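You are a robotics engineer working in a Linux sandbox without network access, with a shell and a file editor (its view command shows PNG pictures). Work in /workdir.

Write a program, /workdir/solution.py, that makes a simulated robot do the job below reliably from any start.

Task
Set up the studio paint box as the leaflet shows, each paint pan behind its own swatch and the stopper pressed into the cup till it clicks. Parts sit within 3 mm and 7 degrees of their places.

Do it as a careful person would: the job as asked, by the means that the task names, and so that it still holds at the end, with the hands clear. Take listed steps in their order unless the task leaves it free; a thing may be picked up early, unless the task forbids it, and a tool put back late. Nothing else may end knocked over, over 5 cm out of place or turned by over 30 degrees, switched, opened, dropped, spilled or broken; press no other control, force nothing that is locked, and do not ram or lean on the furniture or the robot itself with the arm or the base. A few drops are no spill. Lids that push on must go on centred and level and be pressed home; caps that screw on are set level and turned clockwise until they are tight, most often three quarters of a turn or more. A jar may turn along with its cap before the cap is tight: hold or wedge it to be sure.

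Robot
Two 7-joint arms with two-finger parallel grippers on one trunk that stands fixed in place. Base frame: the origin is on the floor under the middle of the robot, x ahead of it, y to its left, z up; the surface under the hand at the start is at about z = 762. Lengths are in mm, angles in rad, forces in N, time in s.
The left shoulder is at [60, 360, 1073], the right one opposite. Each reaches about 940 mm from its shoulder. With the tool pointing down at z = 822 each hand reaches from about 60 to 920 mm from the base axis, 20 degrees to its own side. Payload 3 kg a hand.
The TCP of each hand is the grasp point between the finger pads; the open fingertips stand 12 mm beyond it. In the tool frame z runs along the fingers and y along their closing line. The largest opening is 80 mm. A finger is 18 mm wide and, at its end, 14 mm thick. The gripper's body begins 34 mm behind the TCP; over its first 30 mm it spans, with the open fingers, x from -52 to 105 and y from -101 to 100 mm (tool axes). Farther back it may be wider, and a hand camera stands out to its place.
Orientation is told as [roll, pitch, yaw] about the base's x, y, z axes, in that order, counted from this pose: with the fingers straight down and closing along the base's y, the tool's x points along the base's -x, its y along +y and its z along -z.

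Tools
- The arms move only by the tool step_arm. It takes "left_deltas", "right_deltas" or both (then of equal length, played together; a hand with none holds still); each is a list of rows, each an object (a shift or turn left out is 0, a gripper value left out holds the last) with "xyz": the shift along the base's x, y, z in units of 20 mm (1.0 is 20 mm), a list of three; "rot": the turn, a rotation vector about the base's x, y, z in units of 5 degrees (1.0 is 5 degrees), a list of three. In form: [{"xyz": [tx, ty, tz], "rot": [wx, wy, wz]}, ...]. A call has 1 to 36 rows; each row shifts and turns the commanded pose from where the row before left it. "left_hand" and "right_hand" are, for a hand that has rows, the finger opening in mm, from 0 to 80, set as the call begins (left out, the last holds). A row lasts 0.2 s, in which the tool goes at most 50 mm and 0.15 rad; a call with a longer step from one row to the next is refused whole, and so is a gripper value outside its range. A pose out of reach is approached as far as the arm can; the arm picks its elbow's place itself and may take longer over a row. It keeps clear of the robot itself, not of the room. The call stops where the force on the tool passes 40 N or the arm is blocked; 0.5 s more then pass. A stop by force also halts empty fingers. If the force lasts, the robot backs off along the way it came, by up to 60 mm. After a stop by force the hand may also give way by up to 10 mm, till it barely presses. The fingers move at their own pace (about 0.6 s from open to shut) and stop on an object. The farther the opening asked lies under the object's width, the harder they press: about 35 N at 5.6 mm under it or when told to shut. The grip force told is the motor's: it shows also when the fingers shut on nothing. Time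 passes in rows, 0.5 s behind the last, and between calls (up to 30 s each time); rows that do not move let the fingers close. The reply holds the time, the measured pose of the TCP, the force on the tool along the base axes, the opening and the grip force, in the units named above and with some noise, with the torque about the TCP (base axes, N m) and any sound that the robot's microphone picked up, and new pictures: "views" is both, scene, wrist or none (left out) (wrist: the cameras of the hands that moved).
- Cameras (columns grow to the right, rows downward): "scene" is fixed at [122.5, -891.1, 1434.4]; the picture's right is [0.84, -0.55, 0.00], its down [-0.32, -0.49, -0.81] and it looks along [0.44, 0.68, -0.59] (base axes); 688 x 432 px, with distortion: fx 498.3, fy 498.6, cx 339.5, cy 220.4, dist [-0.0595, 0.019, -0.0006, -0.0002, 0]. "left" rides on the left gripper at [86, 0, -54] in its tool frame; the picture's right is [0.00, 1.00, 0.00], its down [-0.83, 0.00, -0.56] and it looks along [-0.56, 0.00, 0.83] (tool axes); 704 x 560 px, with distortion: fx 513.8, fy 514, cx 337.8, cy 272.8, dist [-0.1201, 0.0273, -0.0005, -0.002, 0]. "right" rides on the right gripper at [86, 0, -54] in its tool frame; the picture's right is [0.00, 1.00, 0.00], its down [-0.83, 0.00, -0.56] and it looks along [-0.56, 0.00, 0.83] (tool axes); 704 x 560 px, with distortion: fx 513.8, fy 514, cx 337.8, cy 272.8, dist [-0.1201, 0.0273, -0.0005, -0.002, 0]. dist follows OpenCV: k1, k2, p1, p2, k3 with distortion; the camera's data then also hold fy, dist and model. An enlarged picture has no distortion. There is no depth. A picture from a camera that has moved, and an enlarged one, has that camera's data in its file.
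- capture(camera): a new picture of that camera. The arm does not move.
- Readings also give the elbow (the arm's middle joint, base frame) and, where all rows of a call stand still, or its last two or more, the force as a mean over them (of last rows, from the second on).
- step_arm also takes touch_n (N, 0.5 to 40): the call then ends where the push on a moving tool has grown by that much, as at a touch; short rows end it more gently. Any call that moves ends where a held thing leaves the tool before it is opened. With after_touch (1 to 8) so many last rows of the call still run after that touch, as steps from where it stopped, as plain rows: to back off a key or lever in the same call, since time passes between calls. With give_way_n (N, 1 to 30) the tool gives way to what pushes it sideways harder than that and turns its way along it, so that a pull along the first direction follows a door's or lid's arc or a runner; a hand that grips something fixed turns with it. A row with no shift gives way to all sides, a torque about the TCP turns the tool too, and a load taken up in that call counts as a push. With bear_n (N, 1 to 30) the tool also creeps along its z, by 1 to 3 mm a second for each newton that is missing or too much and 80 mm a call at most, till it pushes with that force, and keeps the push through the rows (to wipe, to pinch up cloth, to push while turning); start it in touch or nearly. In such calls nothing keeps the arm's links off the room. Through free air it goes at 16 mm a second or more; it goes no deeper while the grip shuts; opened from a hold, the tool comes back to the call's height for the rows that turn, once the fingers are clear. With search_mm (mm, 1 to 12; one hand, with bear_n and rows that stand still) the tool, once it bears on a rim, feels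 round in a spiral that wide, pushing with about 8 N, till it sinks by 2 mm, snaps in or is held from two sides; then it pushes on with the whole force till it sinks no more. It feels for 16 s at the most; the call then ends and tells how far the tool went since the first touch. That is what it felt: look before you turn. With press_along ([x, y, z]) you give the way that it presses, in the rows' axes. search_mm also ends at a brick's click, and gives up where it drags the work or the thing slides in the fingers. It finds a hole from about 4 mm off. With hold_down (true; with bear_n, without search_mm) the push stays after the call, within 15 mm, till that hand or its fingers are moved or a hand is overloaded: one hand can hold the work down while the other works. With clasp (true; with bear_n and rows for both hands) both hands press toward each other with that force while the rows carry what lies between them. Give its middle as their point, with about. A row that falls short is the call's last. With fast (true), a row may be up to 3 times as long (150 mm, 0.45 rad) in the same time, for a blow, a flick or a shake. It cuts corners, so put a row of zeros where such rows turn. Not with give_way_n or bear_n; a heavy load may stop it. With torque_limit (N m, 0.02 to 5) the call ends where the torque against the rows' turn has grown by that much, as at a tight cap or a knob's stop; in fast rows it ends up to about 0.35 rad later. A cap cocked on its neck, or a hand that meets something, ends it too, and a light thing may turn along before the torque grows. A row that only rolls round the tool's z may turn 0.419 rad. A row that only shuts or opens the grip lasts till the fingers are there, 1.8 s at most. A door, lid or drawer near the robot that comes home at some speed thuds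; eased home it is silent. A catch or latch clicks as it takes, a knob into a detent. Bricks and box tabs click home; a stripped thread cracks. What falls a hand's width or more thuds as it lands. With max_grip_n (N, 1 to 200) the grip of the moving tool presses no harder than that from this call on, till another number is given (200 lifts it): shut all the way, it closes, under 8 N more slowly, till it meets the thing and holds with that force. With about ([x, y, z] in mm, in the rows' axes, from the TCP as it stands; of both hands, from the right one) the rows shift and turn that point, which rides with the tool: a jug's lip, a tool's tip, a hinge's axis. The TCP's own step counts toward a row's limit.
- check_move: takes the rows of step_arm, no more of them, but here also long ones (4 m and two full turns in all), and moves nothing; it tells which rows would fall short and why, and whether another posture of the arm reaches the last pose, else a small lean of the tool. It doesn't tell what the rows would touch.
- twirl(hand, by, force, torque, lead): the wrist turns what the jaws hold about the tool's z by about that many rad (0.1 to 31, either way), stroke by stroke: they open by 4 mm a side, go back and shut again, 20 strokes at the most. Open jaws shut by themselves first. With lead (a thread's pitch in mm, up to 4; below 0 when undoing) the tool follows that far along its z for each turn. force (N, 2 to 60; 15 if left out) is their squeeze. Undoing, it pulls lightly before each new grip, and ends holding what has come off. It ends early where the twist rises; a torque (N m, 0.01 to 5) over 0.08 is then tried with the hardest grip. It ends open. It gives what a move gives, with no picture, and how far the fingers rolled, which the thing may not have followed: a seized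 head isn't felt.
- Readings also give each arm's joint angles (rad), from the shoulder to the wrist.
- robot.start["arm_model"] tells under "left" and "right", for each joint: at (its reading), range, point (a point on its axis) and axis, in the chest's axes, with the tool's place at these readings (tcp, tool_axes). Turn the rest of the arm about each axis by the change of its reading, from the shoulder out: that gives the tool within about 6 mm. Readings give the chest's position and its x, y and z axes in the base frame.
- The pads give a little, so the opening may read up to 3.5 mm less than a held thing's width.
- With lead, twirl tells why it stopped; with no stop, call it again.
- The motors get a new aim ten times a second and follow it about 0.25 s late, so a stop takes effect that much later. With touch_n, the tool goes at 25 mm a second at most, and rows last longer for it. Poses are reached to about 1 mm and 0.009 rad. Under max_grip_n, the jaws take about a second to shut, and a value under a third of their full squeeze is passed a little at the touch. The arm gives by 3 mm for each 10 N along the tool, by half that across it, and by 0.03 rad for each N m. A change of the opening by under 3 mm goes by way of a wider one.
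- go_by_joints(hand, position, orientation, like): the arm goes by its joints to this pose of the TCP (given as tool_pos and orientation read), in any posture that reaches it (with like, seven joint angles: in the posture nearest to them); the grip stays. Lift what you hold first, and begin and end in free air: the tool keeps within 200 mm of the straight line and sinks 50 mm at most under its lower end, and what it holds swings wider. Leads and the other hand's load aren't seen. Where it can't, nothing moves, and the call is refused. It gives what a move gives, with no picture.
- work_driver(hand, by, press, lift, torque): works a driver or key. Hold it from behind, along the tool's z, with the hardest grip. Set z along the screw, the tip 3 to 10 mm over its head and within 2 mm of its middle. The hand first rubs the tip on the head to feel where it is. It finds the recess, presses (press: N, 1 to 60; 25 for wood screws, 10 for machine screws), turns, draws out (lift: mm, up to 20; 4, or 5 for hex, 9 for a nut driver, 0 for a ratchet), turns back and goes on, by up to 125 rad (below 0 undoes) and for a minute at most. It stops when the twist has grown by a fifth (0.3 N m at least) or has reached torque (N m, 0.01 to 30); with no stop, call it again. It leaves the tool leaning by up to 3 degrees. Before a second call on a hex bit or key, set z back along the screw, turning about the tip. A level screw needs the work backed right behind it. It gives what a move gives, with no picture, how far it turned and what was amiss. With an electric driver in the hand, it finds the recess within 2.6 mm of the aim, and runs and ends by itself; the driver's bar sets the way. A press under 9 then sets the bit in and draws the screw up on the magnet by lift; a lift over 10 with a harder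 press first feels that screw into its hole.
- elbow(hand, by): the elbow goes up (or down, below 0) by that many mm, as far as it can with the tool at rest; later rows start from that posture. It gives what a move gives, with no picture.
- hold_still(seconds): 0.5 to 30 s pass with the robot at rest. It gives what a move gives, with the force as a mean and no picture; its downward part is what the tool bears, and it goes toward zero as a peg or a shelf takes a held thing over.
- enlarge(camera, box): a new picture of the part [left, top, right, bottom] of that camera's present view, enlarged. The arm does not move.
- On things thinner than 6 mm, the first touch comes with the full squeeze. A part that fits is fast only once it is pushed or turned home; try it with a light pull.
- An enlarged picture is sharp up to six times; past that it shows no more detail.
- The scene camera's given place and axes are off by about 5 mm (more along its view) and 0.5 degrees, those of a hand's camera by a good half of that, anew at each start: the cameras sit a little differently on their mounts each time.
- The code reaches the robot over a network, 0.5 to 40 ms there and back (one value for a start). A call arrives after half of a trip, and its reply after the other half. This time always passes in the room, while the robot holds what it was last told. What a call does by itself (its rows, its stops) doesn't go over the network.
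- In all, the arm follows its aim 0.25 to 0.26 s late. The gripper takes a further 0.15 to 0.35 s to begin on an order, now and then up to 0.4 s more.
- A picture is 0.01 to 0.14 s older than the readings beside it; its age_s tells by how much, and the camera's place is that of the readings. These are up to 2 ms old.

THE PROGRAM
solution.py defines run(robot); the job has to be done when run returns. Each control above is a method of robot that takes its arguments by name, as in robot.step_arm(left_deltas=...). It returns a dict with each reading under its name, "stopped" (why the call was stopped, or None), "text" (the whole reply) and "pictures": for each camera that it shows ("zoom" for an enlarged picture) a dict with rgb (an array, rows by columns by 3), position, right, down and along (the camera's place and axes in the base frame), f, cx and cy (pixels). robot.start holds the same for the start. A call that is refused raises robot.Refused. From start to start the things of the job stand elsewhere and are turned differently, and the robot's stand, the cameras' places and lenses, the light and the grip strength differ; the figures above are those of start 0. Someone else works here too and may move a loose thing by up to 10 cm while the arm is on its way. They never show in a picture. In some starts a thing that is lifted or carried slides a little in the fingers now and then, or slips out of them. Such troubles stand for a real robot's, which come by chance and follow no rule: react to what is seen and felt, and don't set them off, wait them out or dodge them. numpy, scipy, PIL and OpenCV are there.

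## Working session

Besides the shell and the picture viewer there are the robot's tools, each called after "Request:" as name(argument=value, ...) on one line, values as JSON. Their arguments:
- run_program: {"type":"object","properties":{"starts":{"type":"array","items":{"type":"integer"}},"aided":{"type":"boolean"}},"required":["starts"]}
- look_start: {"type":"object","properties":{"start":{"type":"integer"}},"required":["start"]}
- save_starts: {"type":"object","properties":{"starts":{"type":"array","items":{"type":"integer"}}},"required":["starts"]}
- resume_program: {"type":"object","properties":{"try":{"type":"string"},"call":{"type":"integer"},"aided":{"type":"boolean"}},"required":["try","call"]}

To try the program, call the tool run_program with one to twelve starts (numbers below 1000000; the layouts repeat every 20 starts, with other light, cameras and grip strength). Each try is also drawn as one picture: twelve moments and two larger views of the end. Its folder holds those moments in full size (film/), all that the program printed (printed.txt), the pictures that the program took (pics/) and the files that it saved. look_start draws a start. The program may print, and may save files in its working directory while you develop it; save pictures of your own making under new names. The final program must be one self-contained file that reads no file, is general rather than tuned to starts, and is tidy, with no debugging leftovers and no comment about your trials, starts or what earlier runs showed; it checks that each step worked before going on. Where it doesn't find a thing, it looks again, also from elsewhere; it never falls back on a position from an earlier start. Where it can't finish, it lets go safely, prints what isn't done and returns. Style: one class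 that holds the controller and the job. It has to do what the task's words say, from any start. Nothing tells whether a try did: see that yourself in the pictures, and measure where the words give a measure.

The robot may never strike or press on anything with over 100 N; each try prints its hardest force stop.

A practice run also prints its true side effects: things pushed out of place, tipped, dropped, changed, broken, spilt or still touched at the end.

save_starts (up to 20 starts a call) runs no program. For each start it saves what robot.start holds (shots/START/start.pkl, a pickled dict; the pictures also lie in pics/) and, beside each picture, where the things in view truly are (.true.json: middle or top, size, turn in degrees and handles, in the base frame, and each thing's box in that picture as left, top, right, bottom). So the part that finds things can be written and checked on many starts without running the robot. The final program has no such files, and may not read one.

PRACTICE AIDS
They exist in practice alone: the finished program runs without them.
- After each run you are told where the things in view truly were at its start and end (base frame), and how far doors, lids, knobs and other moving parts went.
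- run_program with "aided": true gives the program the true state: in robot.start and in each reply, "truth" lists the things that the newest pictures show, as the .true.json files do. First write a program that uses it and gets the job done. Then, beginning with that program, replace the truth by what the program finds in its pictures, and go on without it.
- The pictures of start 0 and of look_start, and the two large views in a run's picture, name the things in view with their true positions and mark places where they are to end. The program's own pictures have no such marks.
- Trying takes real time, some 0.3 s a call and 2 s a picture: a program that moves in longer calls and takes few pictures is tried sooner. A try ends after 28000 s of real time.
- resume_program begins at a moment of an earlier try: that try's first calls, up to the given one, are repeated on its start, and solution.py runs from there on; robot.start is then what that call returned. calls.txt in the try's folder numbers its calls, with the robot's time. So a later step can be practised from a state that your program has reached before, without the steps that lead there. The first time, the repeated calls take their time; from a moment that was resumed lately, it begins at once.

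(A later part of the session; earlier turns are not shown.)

```bash
cd /workdir; nproc; free -g | head -2; for f in runs/009_start*/log.txt runs/00[78]_start*/printed.txt; do grep -H -B2 -A7 "slipped" $f | grep -E "slipped|see |shut|tumbled|lowered|step" | sed -E 's/ t[0-9]+ r[0-9]+\]/]/; s/runs.//; s/.(log|printed).txt//' | cut -c1-150 | head -12; done; grep -h "slid" runs/009_start*/log.txt | sed -E 's/.*slid //' | awk '{gsub(/[\[\]]/," "); if ($1*$1+$2*$2+$3*$3>6) print}' | head -20
```

```text
2
               total        used        free      shared  buff/cache   available
Mem:               3           0           3           0           0           3
009_start11-[263]   shut 37.2 (675.8 69.4 791.4 y86.3 t0.1) [-0.1, 0.4, 0.1] [0.2, 0.3, 0.2]
009_start11-[265]    step: stopped in row 7 (right hand): the held thing left the tool; the comma  (657.1 -67.6 835.1 y90.1 t0.7) [0.3, -1.9, -0.7] 0.
009_start11:Trying again: the blue pan slipped out of the fingers
009_start11-[269]   see PAN blue pan (673.8 61.7 769.5 y176.1 t0.0) s1.00/1.00 v1.00 [ 0.5  1.2 -1.6] [(0.08, 'blue'), (0.39, 'purple')]
009_start11-[271]   see PAN blue pan (672.9 62.7 769.9 y176.2 t0.0) s1.00/1.00 v1.00 [-0.9  1.   0.4] [(0.02, 'blue'), (0.42, 'purple')]
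009_start11-[276]   shut 37.0 (672.7 62.7 790.9 y86.5 t0.1) [0.1, 0.1, -0.4] [0.6, -0.5, 0.4]
009_start6-[494]   shut 37.3 (427.7 -152.6 784.5 y90.8 t30.2) [-0.5, 0.8, -0.5] [0.1, -0.2, -0.7]
009_start6-[496]    step: stopped in row 10 (right hand): the held thing left the tool; the comm  (430.7 -132.1 836.0 y89.5 t33.8) [2.1, -0.1, -1.9] 0
009_start6:Trying again: the beige pan slipped out of the fingers
009_start6-[500]   see WHITE_PAN None (504.4 -173.4 771.2 y132.0 t0.0) s0.00/0.00 v0.00 [0. 0. 0.] []
009_start6-[501]   see PAN beige pan (434.7 -105.7 759.8 y61.9 t0.0) s1.00/0.95 v1.00 [  3.5   2.9 -11.4] [(0.02, 'beige'), (0.34, 'yellow')]
009_start6-[503]   see PAN beige pan (435.3 -106.2 760.0 y61.9 t0.0) s1.00/1.00 v1.00 [ 0.6 -0.5  0.2] [(0.04, 'beige'), (0.32, 'yellow')]
009_start8-[214]   shut 37.1 (698.8 -80.0 796.6 y93.8 t30.2) [0.3, -0.5, 1.2] [1.2, -0.1, 0.2]
009_start8-[215]    step: stopped in row 6 (right hand): the held thing left the tool; the comma  (698.0 -81.2 843.6 y93.8 t30.2) [1.5, 0.2, -0.7] 0.0
009_start8:Trying again: the blue pan slipped out of the fingers
009_start8-[219]   see DISH None (676.8 -168.0 788.5 y88.4 t4.2) s0.00/0.43 v0.00 [-6.7 -2.4 16.9] []
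009_start8-[220]   see WHITE_PAN white pan (696.6 -75.1 744.3 y-1.5 t6.1) s0.53/0.71 v1.00 [  5.9   5.6 -27.3] [(0.05, 'white'), (0.42, 'beige')]
009_start8-[221]   see DISH None (683.5 -196.2 771.6 y90.0 t0.0) s0.00/0.00 v0.00 [0. 0. 0.] []
009_start8-[221]   tumbled blue pan pic 218 [696.8 -85.1] 52 (693.1 -73.8 783.0 y-0.5 t130.2) s0.97 m0.87 v0.64 top 0.97 TRUE [693.0, -81.0, 777.0] t1
009_start8-[222]   tumbled blue pan pic 222 [693.  -80.4] 10 (693.3 -73.3 782.7 y-0.8 t130.0) s0.99 m0.89 v0.71 top 0.99 TRUE [693.0, -81.0, 777.0] t1
007_start0-[65]    step: stopped in row 15 (right hand): the held thing left the tool; the commanded pose is now the measured one {} (514.3 -77.5 834.
007_start0:Trying again: the yellow pan slipped out of the fingers
007_start0-[69]   see PAN yellow pan (510.5 -207.0 784.4 y3.2 t0.0) s1.00/1.00 v1.00 [-3.3  4.3 13.3] [(0.05, 'yellow'), (0.29, 'orange')]
007_start0-[71]   see PAN yellow pan (510.2 -206.7 784.7 y3.9 t0.1) s0.96/0.96 v1.00 [-0.3  0.3  0.3] [(0.08, 'yellow'), (0.28, 'beige')]
008_start13-[243]    step: stopped in row 8 (right hand): the held thing left the tool; the comma {} (615.7 -156.6 835.7 y90.7 t0.3) [-0.6, -1.0, 0.1]
008_start13:Trying again: the black pan slipped out of the fingers
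008_start13-[247]   see PAN black pan (612.9 -27.8 769.9 y1.5 t0.0) s1.00/1.00 v1.00 [ 1.4  3.2 -2.6] [(0.16, 'black'), (0.78, 'brown')]
008_start13-[249]   see PAN black pan (612.3 -27.9 770.0 y1.5 t0.1) s1.00/1.00 v1.00 [-0.7 -0.   0.1] [(0.11, 'black'), (0.81, 'brown')]
008_start16-[231]    step: stopped in row 17 (right hand): the held thing left the tool; the comm {} (512.4 -63.8 833.5 y91.3 t0.2) [-0.6, -0.1, -0.3]
008_start16:Trying again: the green pan slipped out of the fingers
008_start16-[235]   see WHITE_PAN white pan (505.9 -124.0 809.5 y1.8 t8.2) s0.66/0.72 v1.00 [-9.6  0.5 37.9] [(0.08, 'white'), (0.44, 'beige')]
008_start16-[236]   see DISH None (579.7 -106.3 771.6 y90.0 t0.0) s0.00/0.00 v0.00 [0. 0. 0.] []
008_start16-[237]   see PAN None (504.7 -175.8 806.6 y1.2 t0.0) s0.44/0.45 v1.00 [-9.6  9.8 35. ] []
008_start16-[238]   see DISH None (574.8 -78.8 776.6 y92.0 t0.0) s0.53/0.39 v0.63 [-4.9 -3.1  5. ] []
008_start5-[134]    step: stopped in row 10 (left hand): the held thing left the tool; the comma {} (563.5 16.9 834.0 y-91.2 t0.4) [-0.3, 0.0, 0.0] 0.
008_start5:Trying again: the pink pan slipped out of the fingers
008_start5-[138]   see PAN pink pan (565.4 18.1 760.0 y-1.7 t0.0) s0.99/0.94 v1.00 [  4.   -1.8 -12. ] [(0.05, 'pink'), (0.43, 'beige')]
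008_start5-[141]   see PAN pink pan (565.1 17.9 759.8 y-1.4 t0.0) s1.00/1.00 v1.00 [-0.3 -0.2 -0.2] [(0.04, 'pink'), (0.42, 'beige')]
008_start5-[181]   see PAN blue pan (775.4 120.1 770.1 y176.8 t0.0) s1.00/1.00 v1.00 [ 0.1 -0.2  0. ] [(0.02, 'blue'), (0.41, 'purple')]
008_start5:Trying again: the blue pan slipped out of the fingers
008_start5-[188]    step: stopped in row 2 (left hand): the held thing left the tool; the comman {} (775.7 119.8 847.8 y-93.3 t0.2) [-0.3, -0.1, 0.8] 
008_start5-[191]   see PAN blue pan (773.9 121.0 769.9 y176.5 t0.0) s1.00/1.00 v1.00 [ 2.5 -0.6 -2.2] [(0.01, 'blue'), (0.42, 'purple')]
008_start5-[193]   see PAN blue pan (773.8 120.8 770.0 y176.6 t0.0) s1.00/1.00 v1.00 [-0.1 -0.2  0.2] [(0.01, 'blue'), (0.42, 'purple')]
  0.7 -0.2  2.4   -0.5 -0.9  0.4  w 36.7
 -0.1 -0.2  6.3   -0.1  0.7  0.4  w 41.5
  2.8 -0.1 -0.8   -0.5 -0.6  0.   w 37.3
  2.2 -0.1  1.1   0.8 0.  0.1  w 41.8
 1.2 0.1 4.     0.1 -1.4  0.   w 14.7
 2.1 0.4 1.8    0.3 -1.  -0.1  w 36.8
```

```bash
cd /workdir; for f in runs/009_start*/log.txt; do awk -v f=$(basename $(dirname $f)) '/DROP/{d=$5" "$6" "$7" "$8" "$9" "$10; want=1; n=0; next} want&&/TRUE/{match($0,/TRUE.*t[0-9]+/); print f, d, substr($0,RSTART,RLENGTH); want=0} want&&/missing \[\]/{print f, d, "found upright"; want=0}' $f; done | sed 's/009_start//' | grep plain
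```

```text
10 yellow pan plain (694.0 -323.0 812.4 found upright
10 green pan plain (665.1 -319.7 812.5 found upright
10 beige pan plain (692.0 -95.4 813.7 TRUE [698.0, -115.0, 801.0] t22
10 white pan plain (648.9 -243.7 810.8 found upright
11 red pan plain (641.4 -186.2 814.0 TRUE [641.0, -187.0, 791.0] t90
11 white pan plain (585.9 -284.9 813.5 found upright
11 stopper plain (687.5 -512.9 817.8 y36.8 found upright
11 brush plain (719.6 -48.1 817.1 y-88.2 found upright
12 yellow pan plain (598.5 -190.3 812.5 TRUE [605.0, -166.0, 794.0] t94
12 beige pan plain (581.5 -91.6 812.0 found upright
12 black pan plain (552.7 -49.8 811.9 found upright
14 red pan plain (727.3 -43.0 812.9 TRUE [728.0, -36.0, 770.0] t180
14 pink pan plain (689.6 -142.0 813.1 found upright
14 purple pan plain (693.0 -439.3 813.9 found upright
14 green pan plain (668.1 -144.2 814.3 TRUE [669.0, -117.0, 790.0] t160
14 brown pan plain (661.8 -284.7 813.9 TRUE [653.0, -299.0, 790.0] t20
14 dish plain (600.5 -361.2 814.5 y51.1 TRUE [598.0, -351.0, 783.0] t30
14 cup plain (744.5 -430.8 812.4 y33.6 found upright
14 stopper plain (734.1 -384.6 823.7 y38.7 found upright
15 orange pan plain (540.0 -4.5 814.3 TRUE [552.0, -25.0, 777.0] t147
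15 beige pan plain (558.5 10.8 813.8 TRUE [546.0, -26.0, 776.0] t37
15 brush plain (634.1 2.2 818.7 y-90.8 found upright
17 brown pan plain (593.2 -256.9 814.3 found upright
17 brush plain (722.3 18.5 819.2 y-90.1 found upright
3 yellow pan plain (621.9 -331.3 812.9 found upright
6 red pan plain (585.7 -134.0 810.4 found upright
6 purple pan plain (573.9 -252.0 813.7 TRUE [584.0, -232.0, 792.0] t22
8 red pan plain (683.1 -182.7 813.7 found upright
8 purple pan plain (670.8 -299.3 813.9 TRUE [679.0, -272.0, 790.0] t23
9 yellow pan plain (617.5 -137.2 813.5 found upright
9 purple pan plain (590.3 -380.3 813.3 TRUE [598.0, -345.0, 775.0] t90
9 green pan plain (564.5 -109.4 813.8 found upright
```

```bash
cd /workdir; for s in 6 15; do grep -B5 -A2 "passed its limit" runs/009_start$s/log.txt | sed -E 's/ t[0-9]+ r[0-9]+\]/]/' | cut -c1-190; done | head -70; n=$(grep -n "== stopper" runs/009_start15/log.txt | head -1 | cut -d: -f1); for s in 11 12 14; do grep -A22 "DROP stopper" runs/009_start$s/log.txt | grep -E "DROP|tumbled|plan|SEAT|Trying" | sed -E 's/ t[0-9]+ r[0-9]+\]/]/' | cut -c1-170 | head -8; done
```

```text
[571]   see PAN black pan (509.4 120.3 770.0 y2.1 t0.0) s1.00/1.00 v1.00 [0.7 0.  0.9] [(0.05, 'black'), (0.81, 'brown')]
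[571]   plan black pan right w38 open 50/50 cost 0.7 pick (509.4 120.3 791.7 y92.1 t0.0) put (521.5 -197.4 799.7 y89.9 t0.0)  0.5s
[576]   shut 36.9 (510.5 120.1 792.1 y92.0 t0.4) [0.2, -1.0, 0.2] [-0.1, 0.1, -0.1]
[579]   box right True fit (567.2 -189.4 785.2 y-90.1 t0.1) s0.95 v0.47 n1 moved [-0.3  0.1 -0.3]
[582]   in fingers fit (522.7 -196.4 803.0 y0.1 t0.5) s0.93 v0.84 n1 moved [-0.3 -0.5 -0.1] slid [-0.   0.2 -0.1] [ 0.1 -0.3 -0.1] w 36.9
[584]    step: stopped in row 1 (right hand): the force on the tool passed its limit   (524.5 -197.2 814.8 y89.8 t0.4) [0.7, 1.3, 2.0] 38.8
[587]   settle 4 [-0.5 -0.8 -4.4] [-0.4 -0.1 -0. ]
Trying again: the hand does not come to its place
--
[597]   see PAN black pan (426.6 -190.6 759.9 y2.7 t0.1) s1.00/1.00 v1.00 [ 0.1  0.  -0.1] [(0.15, 'black'), (0.76, 'brown')]
[597]   plan black pan right w38 open 50/50 cost 0.2 pick (426.6 -190.6 781.6 y92.7 t0.0) put (521.2 -197.3 799.5 y89.9 t0.1)  1.8s
[601]   shut 37.1 (425.5 -190.4 780.4 y93.0 t0.1) [-0.1, -0.8, -0.4] [-1.2, 0.5, 2.9]
[604]   box right True fit (567.2 -189.6 785.2 y-90.1 t0.1) s0.90 v0.48 n1 moved [ 0.  -0.2  0. ]
[606]   in fingers fit (520.6 -197.2 794.7 y0.3 t0.4) s0.96 v0.84 n1 moved [ 0.  -0.3  1.3] slid [ 0.4  0.2 -1.1] [-0.1 -0.5 -0.4] w 37.1
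[609]    step: stopped in row 1 (right hand): the force on the tool passed its limit   (522.4 -197.4 815.0 y89.6 t0.6) [0.6, 0.4, 2.5] 37.1
[611]   settle 4 [-0.9 -0.1 -6. ] [-0.2 -0.7 -0.3]
Trying again: the hand does not come to its place
--
[621]   see PAN black pan (426.0 -189.2 759.8 y0.0 t0.1) s1.00/1.00 v1.00 [0. 0. 0.] [(0.12, 'black'), (0.78, 'brown')]
[621]   plan black pan right w38 open 50/50 cost 0.2 pick (426.0 -189.2 781.5 y90.0 t0.0) put (521.2 -197.5 799.5 y89.9 t0.1)  0.9s
[624]   shut 37.2 (423.6 -190.3 781.7 y90.2 t0.2) [0.7, -0.6, -0.1] [0.2, -0.6, -0.3]
[627]   box right True fit (567.2 -189.6 785.3 y-90.1 t0.1) s0.94 v0.45 n1 moved [-0.  0.  0.]
[629]   in fingers fit (520.8 -195.2 793.4 y0.2 t0.7) s0.96 v0.84 n1 moved [-0.1  0.8 -0. ] slid [-0.7  0.2  0.3] [ 0.1 -0.5 -0.3] w 37.2
[633]    step: stopped in row 1 (right hand): the force on the tool passed its limit   (521.3 -200.1 814.9 y89.9 t1.1) [-2.4, -0.8, 14.3] 37.2
[634]   settle 4 [-0.2  1.5 -4.5] [-0.1 -0.7  0. ]
Trying again: the hand does not come to its place
--
[644]   see PAN black pan (428.6 -188.8 759.9 y-0.2 t0.3) s1.00/1.00 v1.00 [-0.1 -0.1 -0. ] [(0.13, 'black'), (0.77, 'brown')]
[644]   plan black pan right w38 open 50/50 cost 0.2 pick (428.6 -188.8 781.6 y89.8 t0.0) put (521.2 -197.5 799.5 y89.9 t0.1)  2.5s
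[650]   shut 37.3 (428.5 -187.4 781.0 y89.6 t0.3) [-0.3, -0.3, 0.3] [0.4, -0.3, -0.8]
[653]   box right True fit (567.3 -189.5 785.3 y-90.1 t0.1) s0.94 v0.49 n1 moved [0.1 0.1 0.1]
[655]   in fingers fit (520.7 -200.4 793.3 y-0.3 t0.3) s0.94 v0.85 n1 moved [ 0.1 -1.9  0.3] slid [ 2.   0.3 -0.6] [-0.3 -0.2  0.1] w 37.3
[659]    step: stopped in row 1 (right hand): the force on the tool passed its limit   (522.3 -195.1 814.3 y90.2 t0.6) [0.4, 0.5, 0.2] 37.3
[660]   settle 4 [-0.8  0.4 -4.3] [-0.2 -0.2  0.2]
Trying again: the hand does not come to its place
[1010]   shut 14.6 (575.3 -280.6 803.0 y57.7 t0.3) [-1.0, 0.4, -0.4] [0.6, -1.0, 0.3]
[1013]   box right True fit (560.8 -182.8 785.7 y-92.3 t0.1) s1.00 v0.82 n1 moved [-0.1  0.4 -0. ]
[1016]   in fingers fit (574.7 -282.9 822.5 y57.7 t1.8) s0.94 v0.38 n1 moved [-0.6 -0.7  0.2] slid [ 1.4  0.1 -0.3] [ 0.1 -1.9  0. ] w 14.6
[1019]   lowered stopper short -2.5 [-1.2  1.2] False [-0.8, 0.4, 0.0]
[1020]    step:   (574.9 -279.7 802.9 y57.9 t1.9) [-5.2, -2.9, 18.5] 14.6
[1021]    step: stopped in row 9 (right hand): the force on the tool passed its limit   (575.3 -279.8 801.6 y57.9 t1.7) [-1.4, -0.8, 3.1] 14.6
[1024]   see STOPPER stopper (575.1 -281.0 776.9 y57.9 t0.4) s1.00/0.99 v0.48 [0.8 0.  0.1] [(0.11, 'stopper')]
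GIVEN UP the stopper cannot be put in its place
[681] DROP stopper plain (687.5 -512.9 817.8 y36.8 t0.3) [-5.3 29.4  1.6]
Trying again: the stopper was dropped
[685]   plan stopper right w16 open 28/28 cost 0.8 pick (678.1 -467.7 792.7 y30.0 t0.0) put (655.2 -336.8 833.2 y50.5 t0.7)  1.0s
[687]   plan stopper right w16 open 28/28 cost 0.8 pick (678.0 -467.1 794.4 y30.0 t0.0) put (655.2 -336.8 833.2 y50.5 t0.7)  0.6s
[703]   SEAT stopper True [0.  0.9 0.1]
[703]   plan brush right w9 open 21/21 cost 3.1 pick (735.5 54.2 784.1 y89.6 t4.0) put (692.7 -180.9 804.2 y95.5 t0.9)  0.4s
[705]   plan brush right w9 open 21/21 cost 3.1 pick (735.1 53.6 786.3 y89.5 t4.0) put (692.7 -180.9 804.2 y95.5 t0.9)  0.6s
[710] DROP brush plain (719.6 -48.1 817.1 y-88.2 t2.9) [ -5.2 -29.3   0.1]
[790] DROP stopper rough (626.3 -525.4 842.7 y34.9 t36.5) [-4.9 28.3  1.8]
Trying again: the stopper was dropped
[794]   tumbled stopper pic 793 [ 609.4 -442.7] 52 None top 0.32 
[794]   tumbled stopper pic 793 [ 609.4 -542.7] 52 (566.5 -557.0 789.9 y-177.8 t150.8) s0.61 m0.55 v0.72 top 0.61 
[795]   tumbled stopper pic 795 [ 567.3 -551.6] 10 (566.7 -559.0 791.5 y178.9 t132.0) s0.66 m0.59 v0.72 top 0.66 
[795]   plan stopper right w16 open 28/28 cost 29.1 pick (567.3 -539.4 784.2 y87.8 t42.0) put (460.7 -443.2 790.7 y61.3 t30.0) RELAY t60 5.3s
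[797]   tumbled stopper pic 797 [ 567.1 -550.8] 10 (566.7 -558.5 792.7 y178.6 t132.2) s0.79 m0.62 v0.68 top 0.79 
[797]   plan stopper right w16 open 28/28 cost 29.1 pick (567.3 -538.9 785.3 y87.5 t42.2) put (460.7 -443.2 790.7 y61.3 t30.0) RELAY t60 8.2s
[1045] DROP stopper plain (734.1 -384.6 823.7 y38.7 t0.4) [-2.8 27.9  1.5]
Trying again: the stopper was dropped
[1049]   plan stopper right w16 open 28/28 cost 1.4 pick (739.1 -422.4 792.8 y45.0 t0.0) put (725.8 -301.1 833.8 y42.9 t0.1)  0.4s
[1051]   plan stopper right w16 open 28/28 cost 1.4 pick (737.6 -422.4 794.3 y45.0 t0.0) put (725.8 -301.1 833.8 y42.9 t0.1)  0.3s
[1067]   SEAT stopper True [-0.2  0.4  0. ]
[1067]   plan brush left w9 open 21/21 cost 13.9 pick (786.1 103.9 789.6 y-90.1 t0.0) put (528.1 -31.3 773.1 y-92.2 t0.0) RELAY t0 0.6s
[1070]   plan brush left w9 open 21/21 cost 13.8 pick (785.4 103.4 790.1 y-90.0 t0.0) put (528.1 -31.3 773.1 y-92.2 t0.0) RELAY t0 0.5s
[1082]   plan brush right w9 open 21/21 cost 6.3 pick (527.5 -30.7 772.1 y87.5 t0.0) put (782.6 -151.1 809.5 y87.8 t8.1)  0.1s
```

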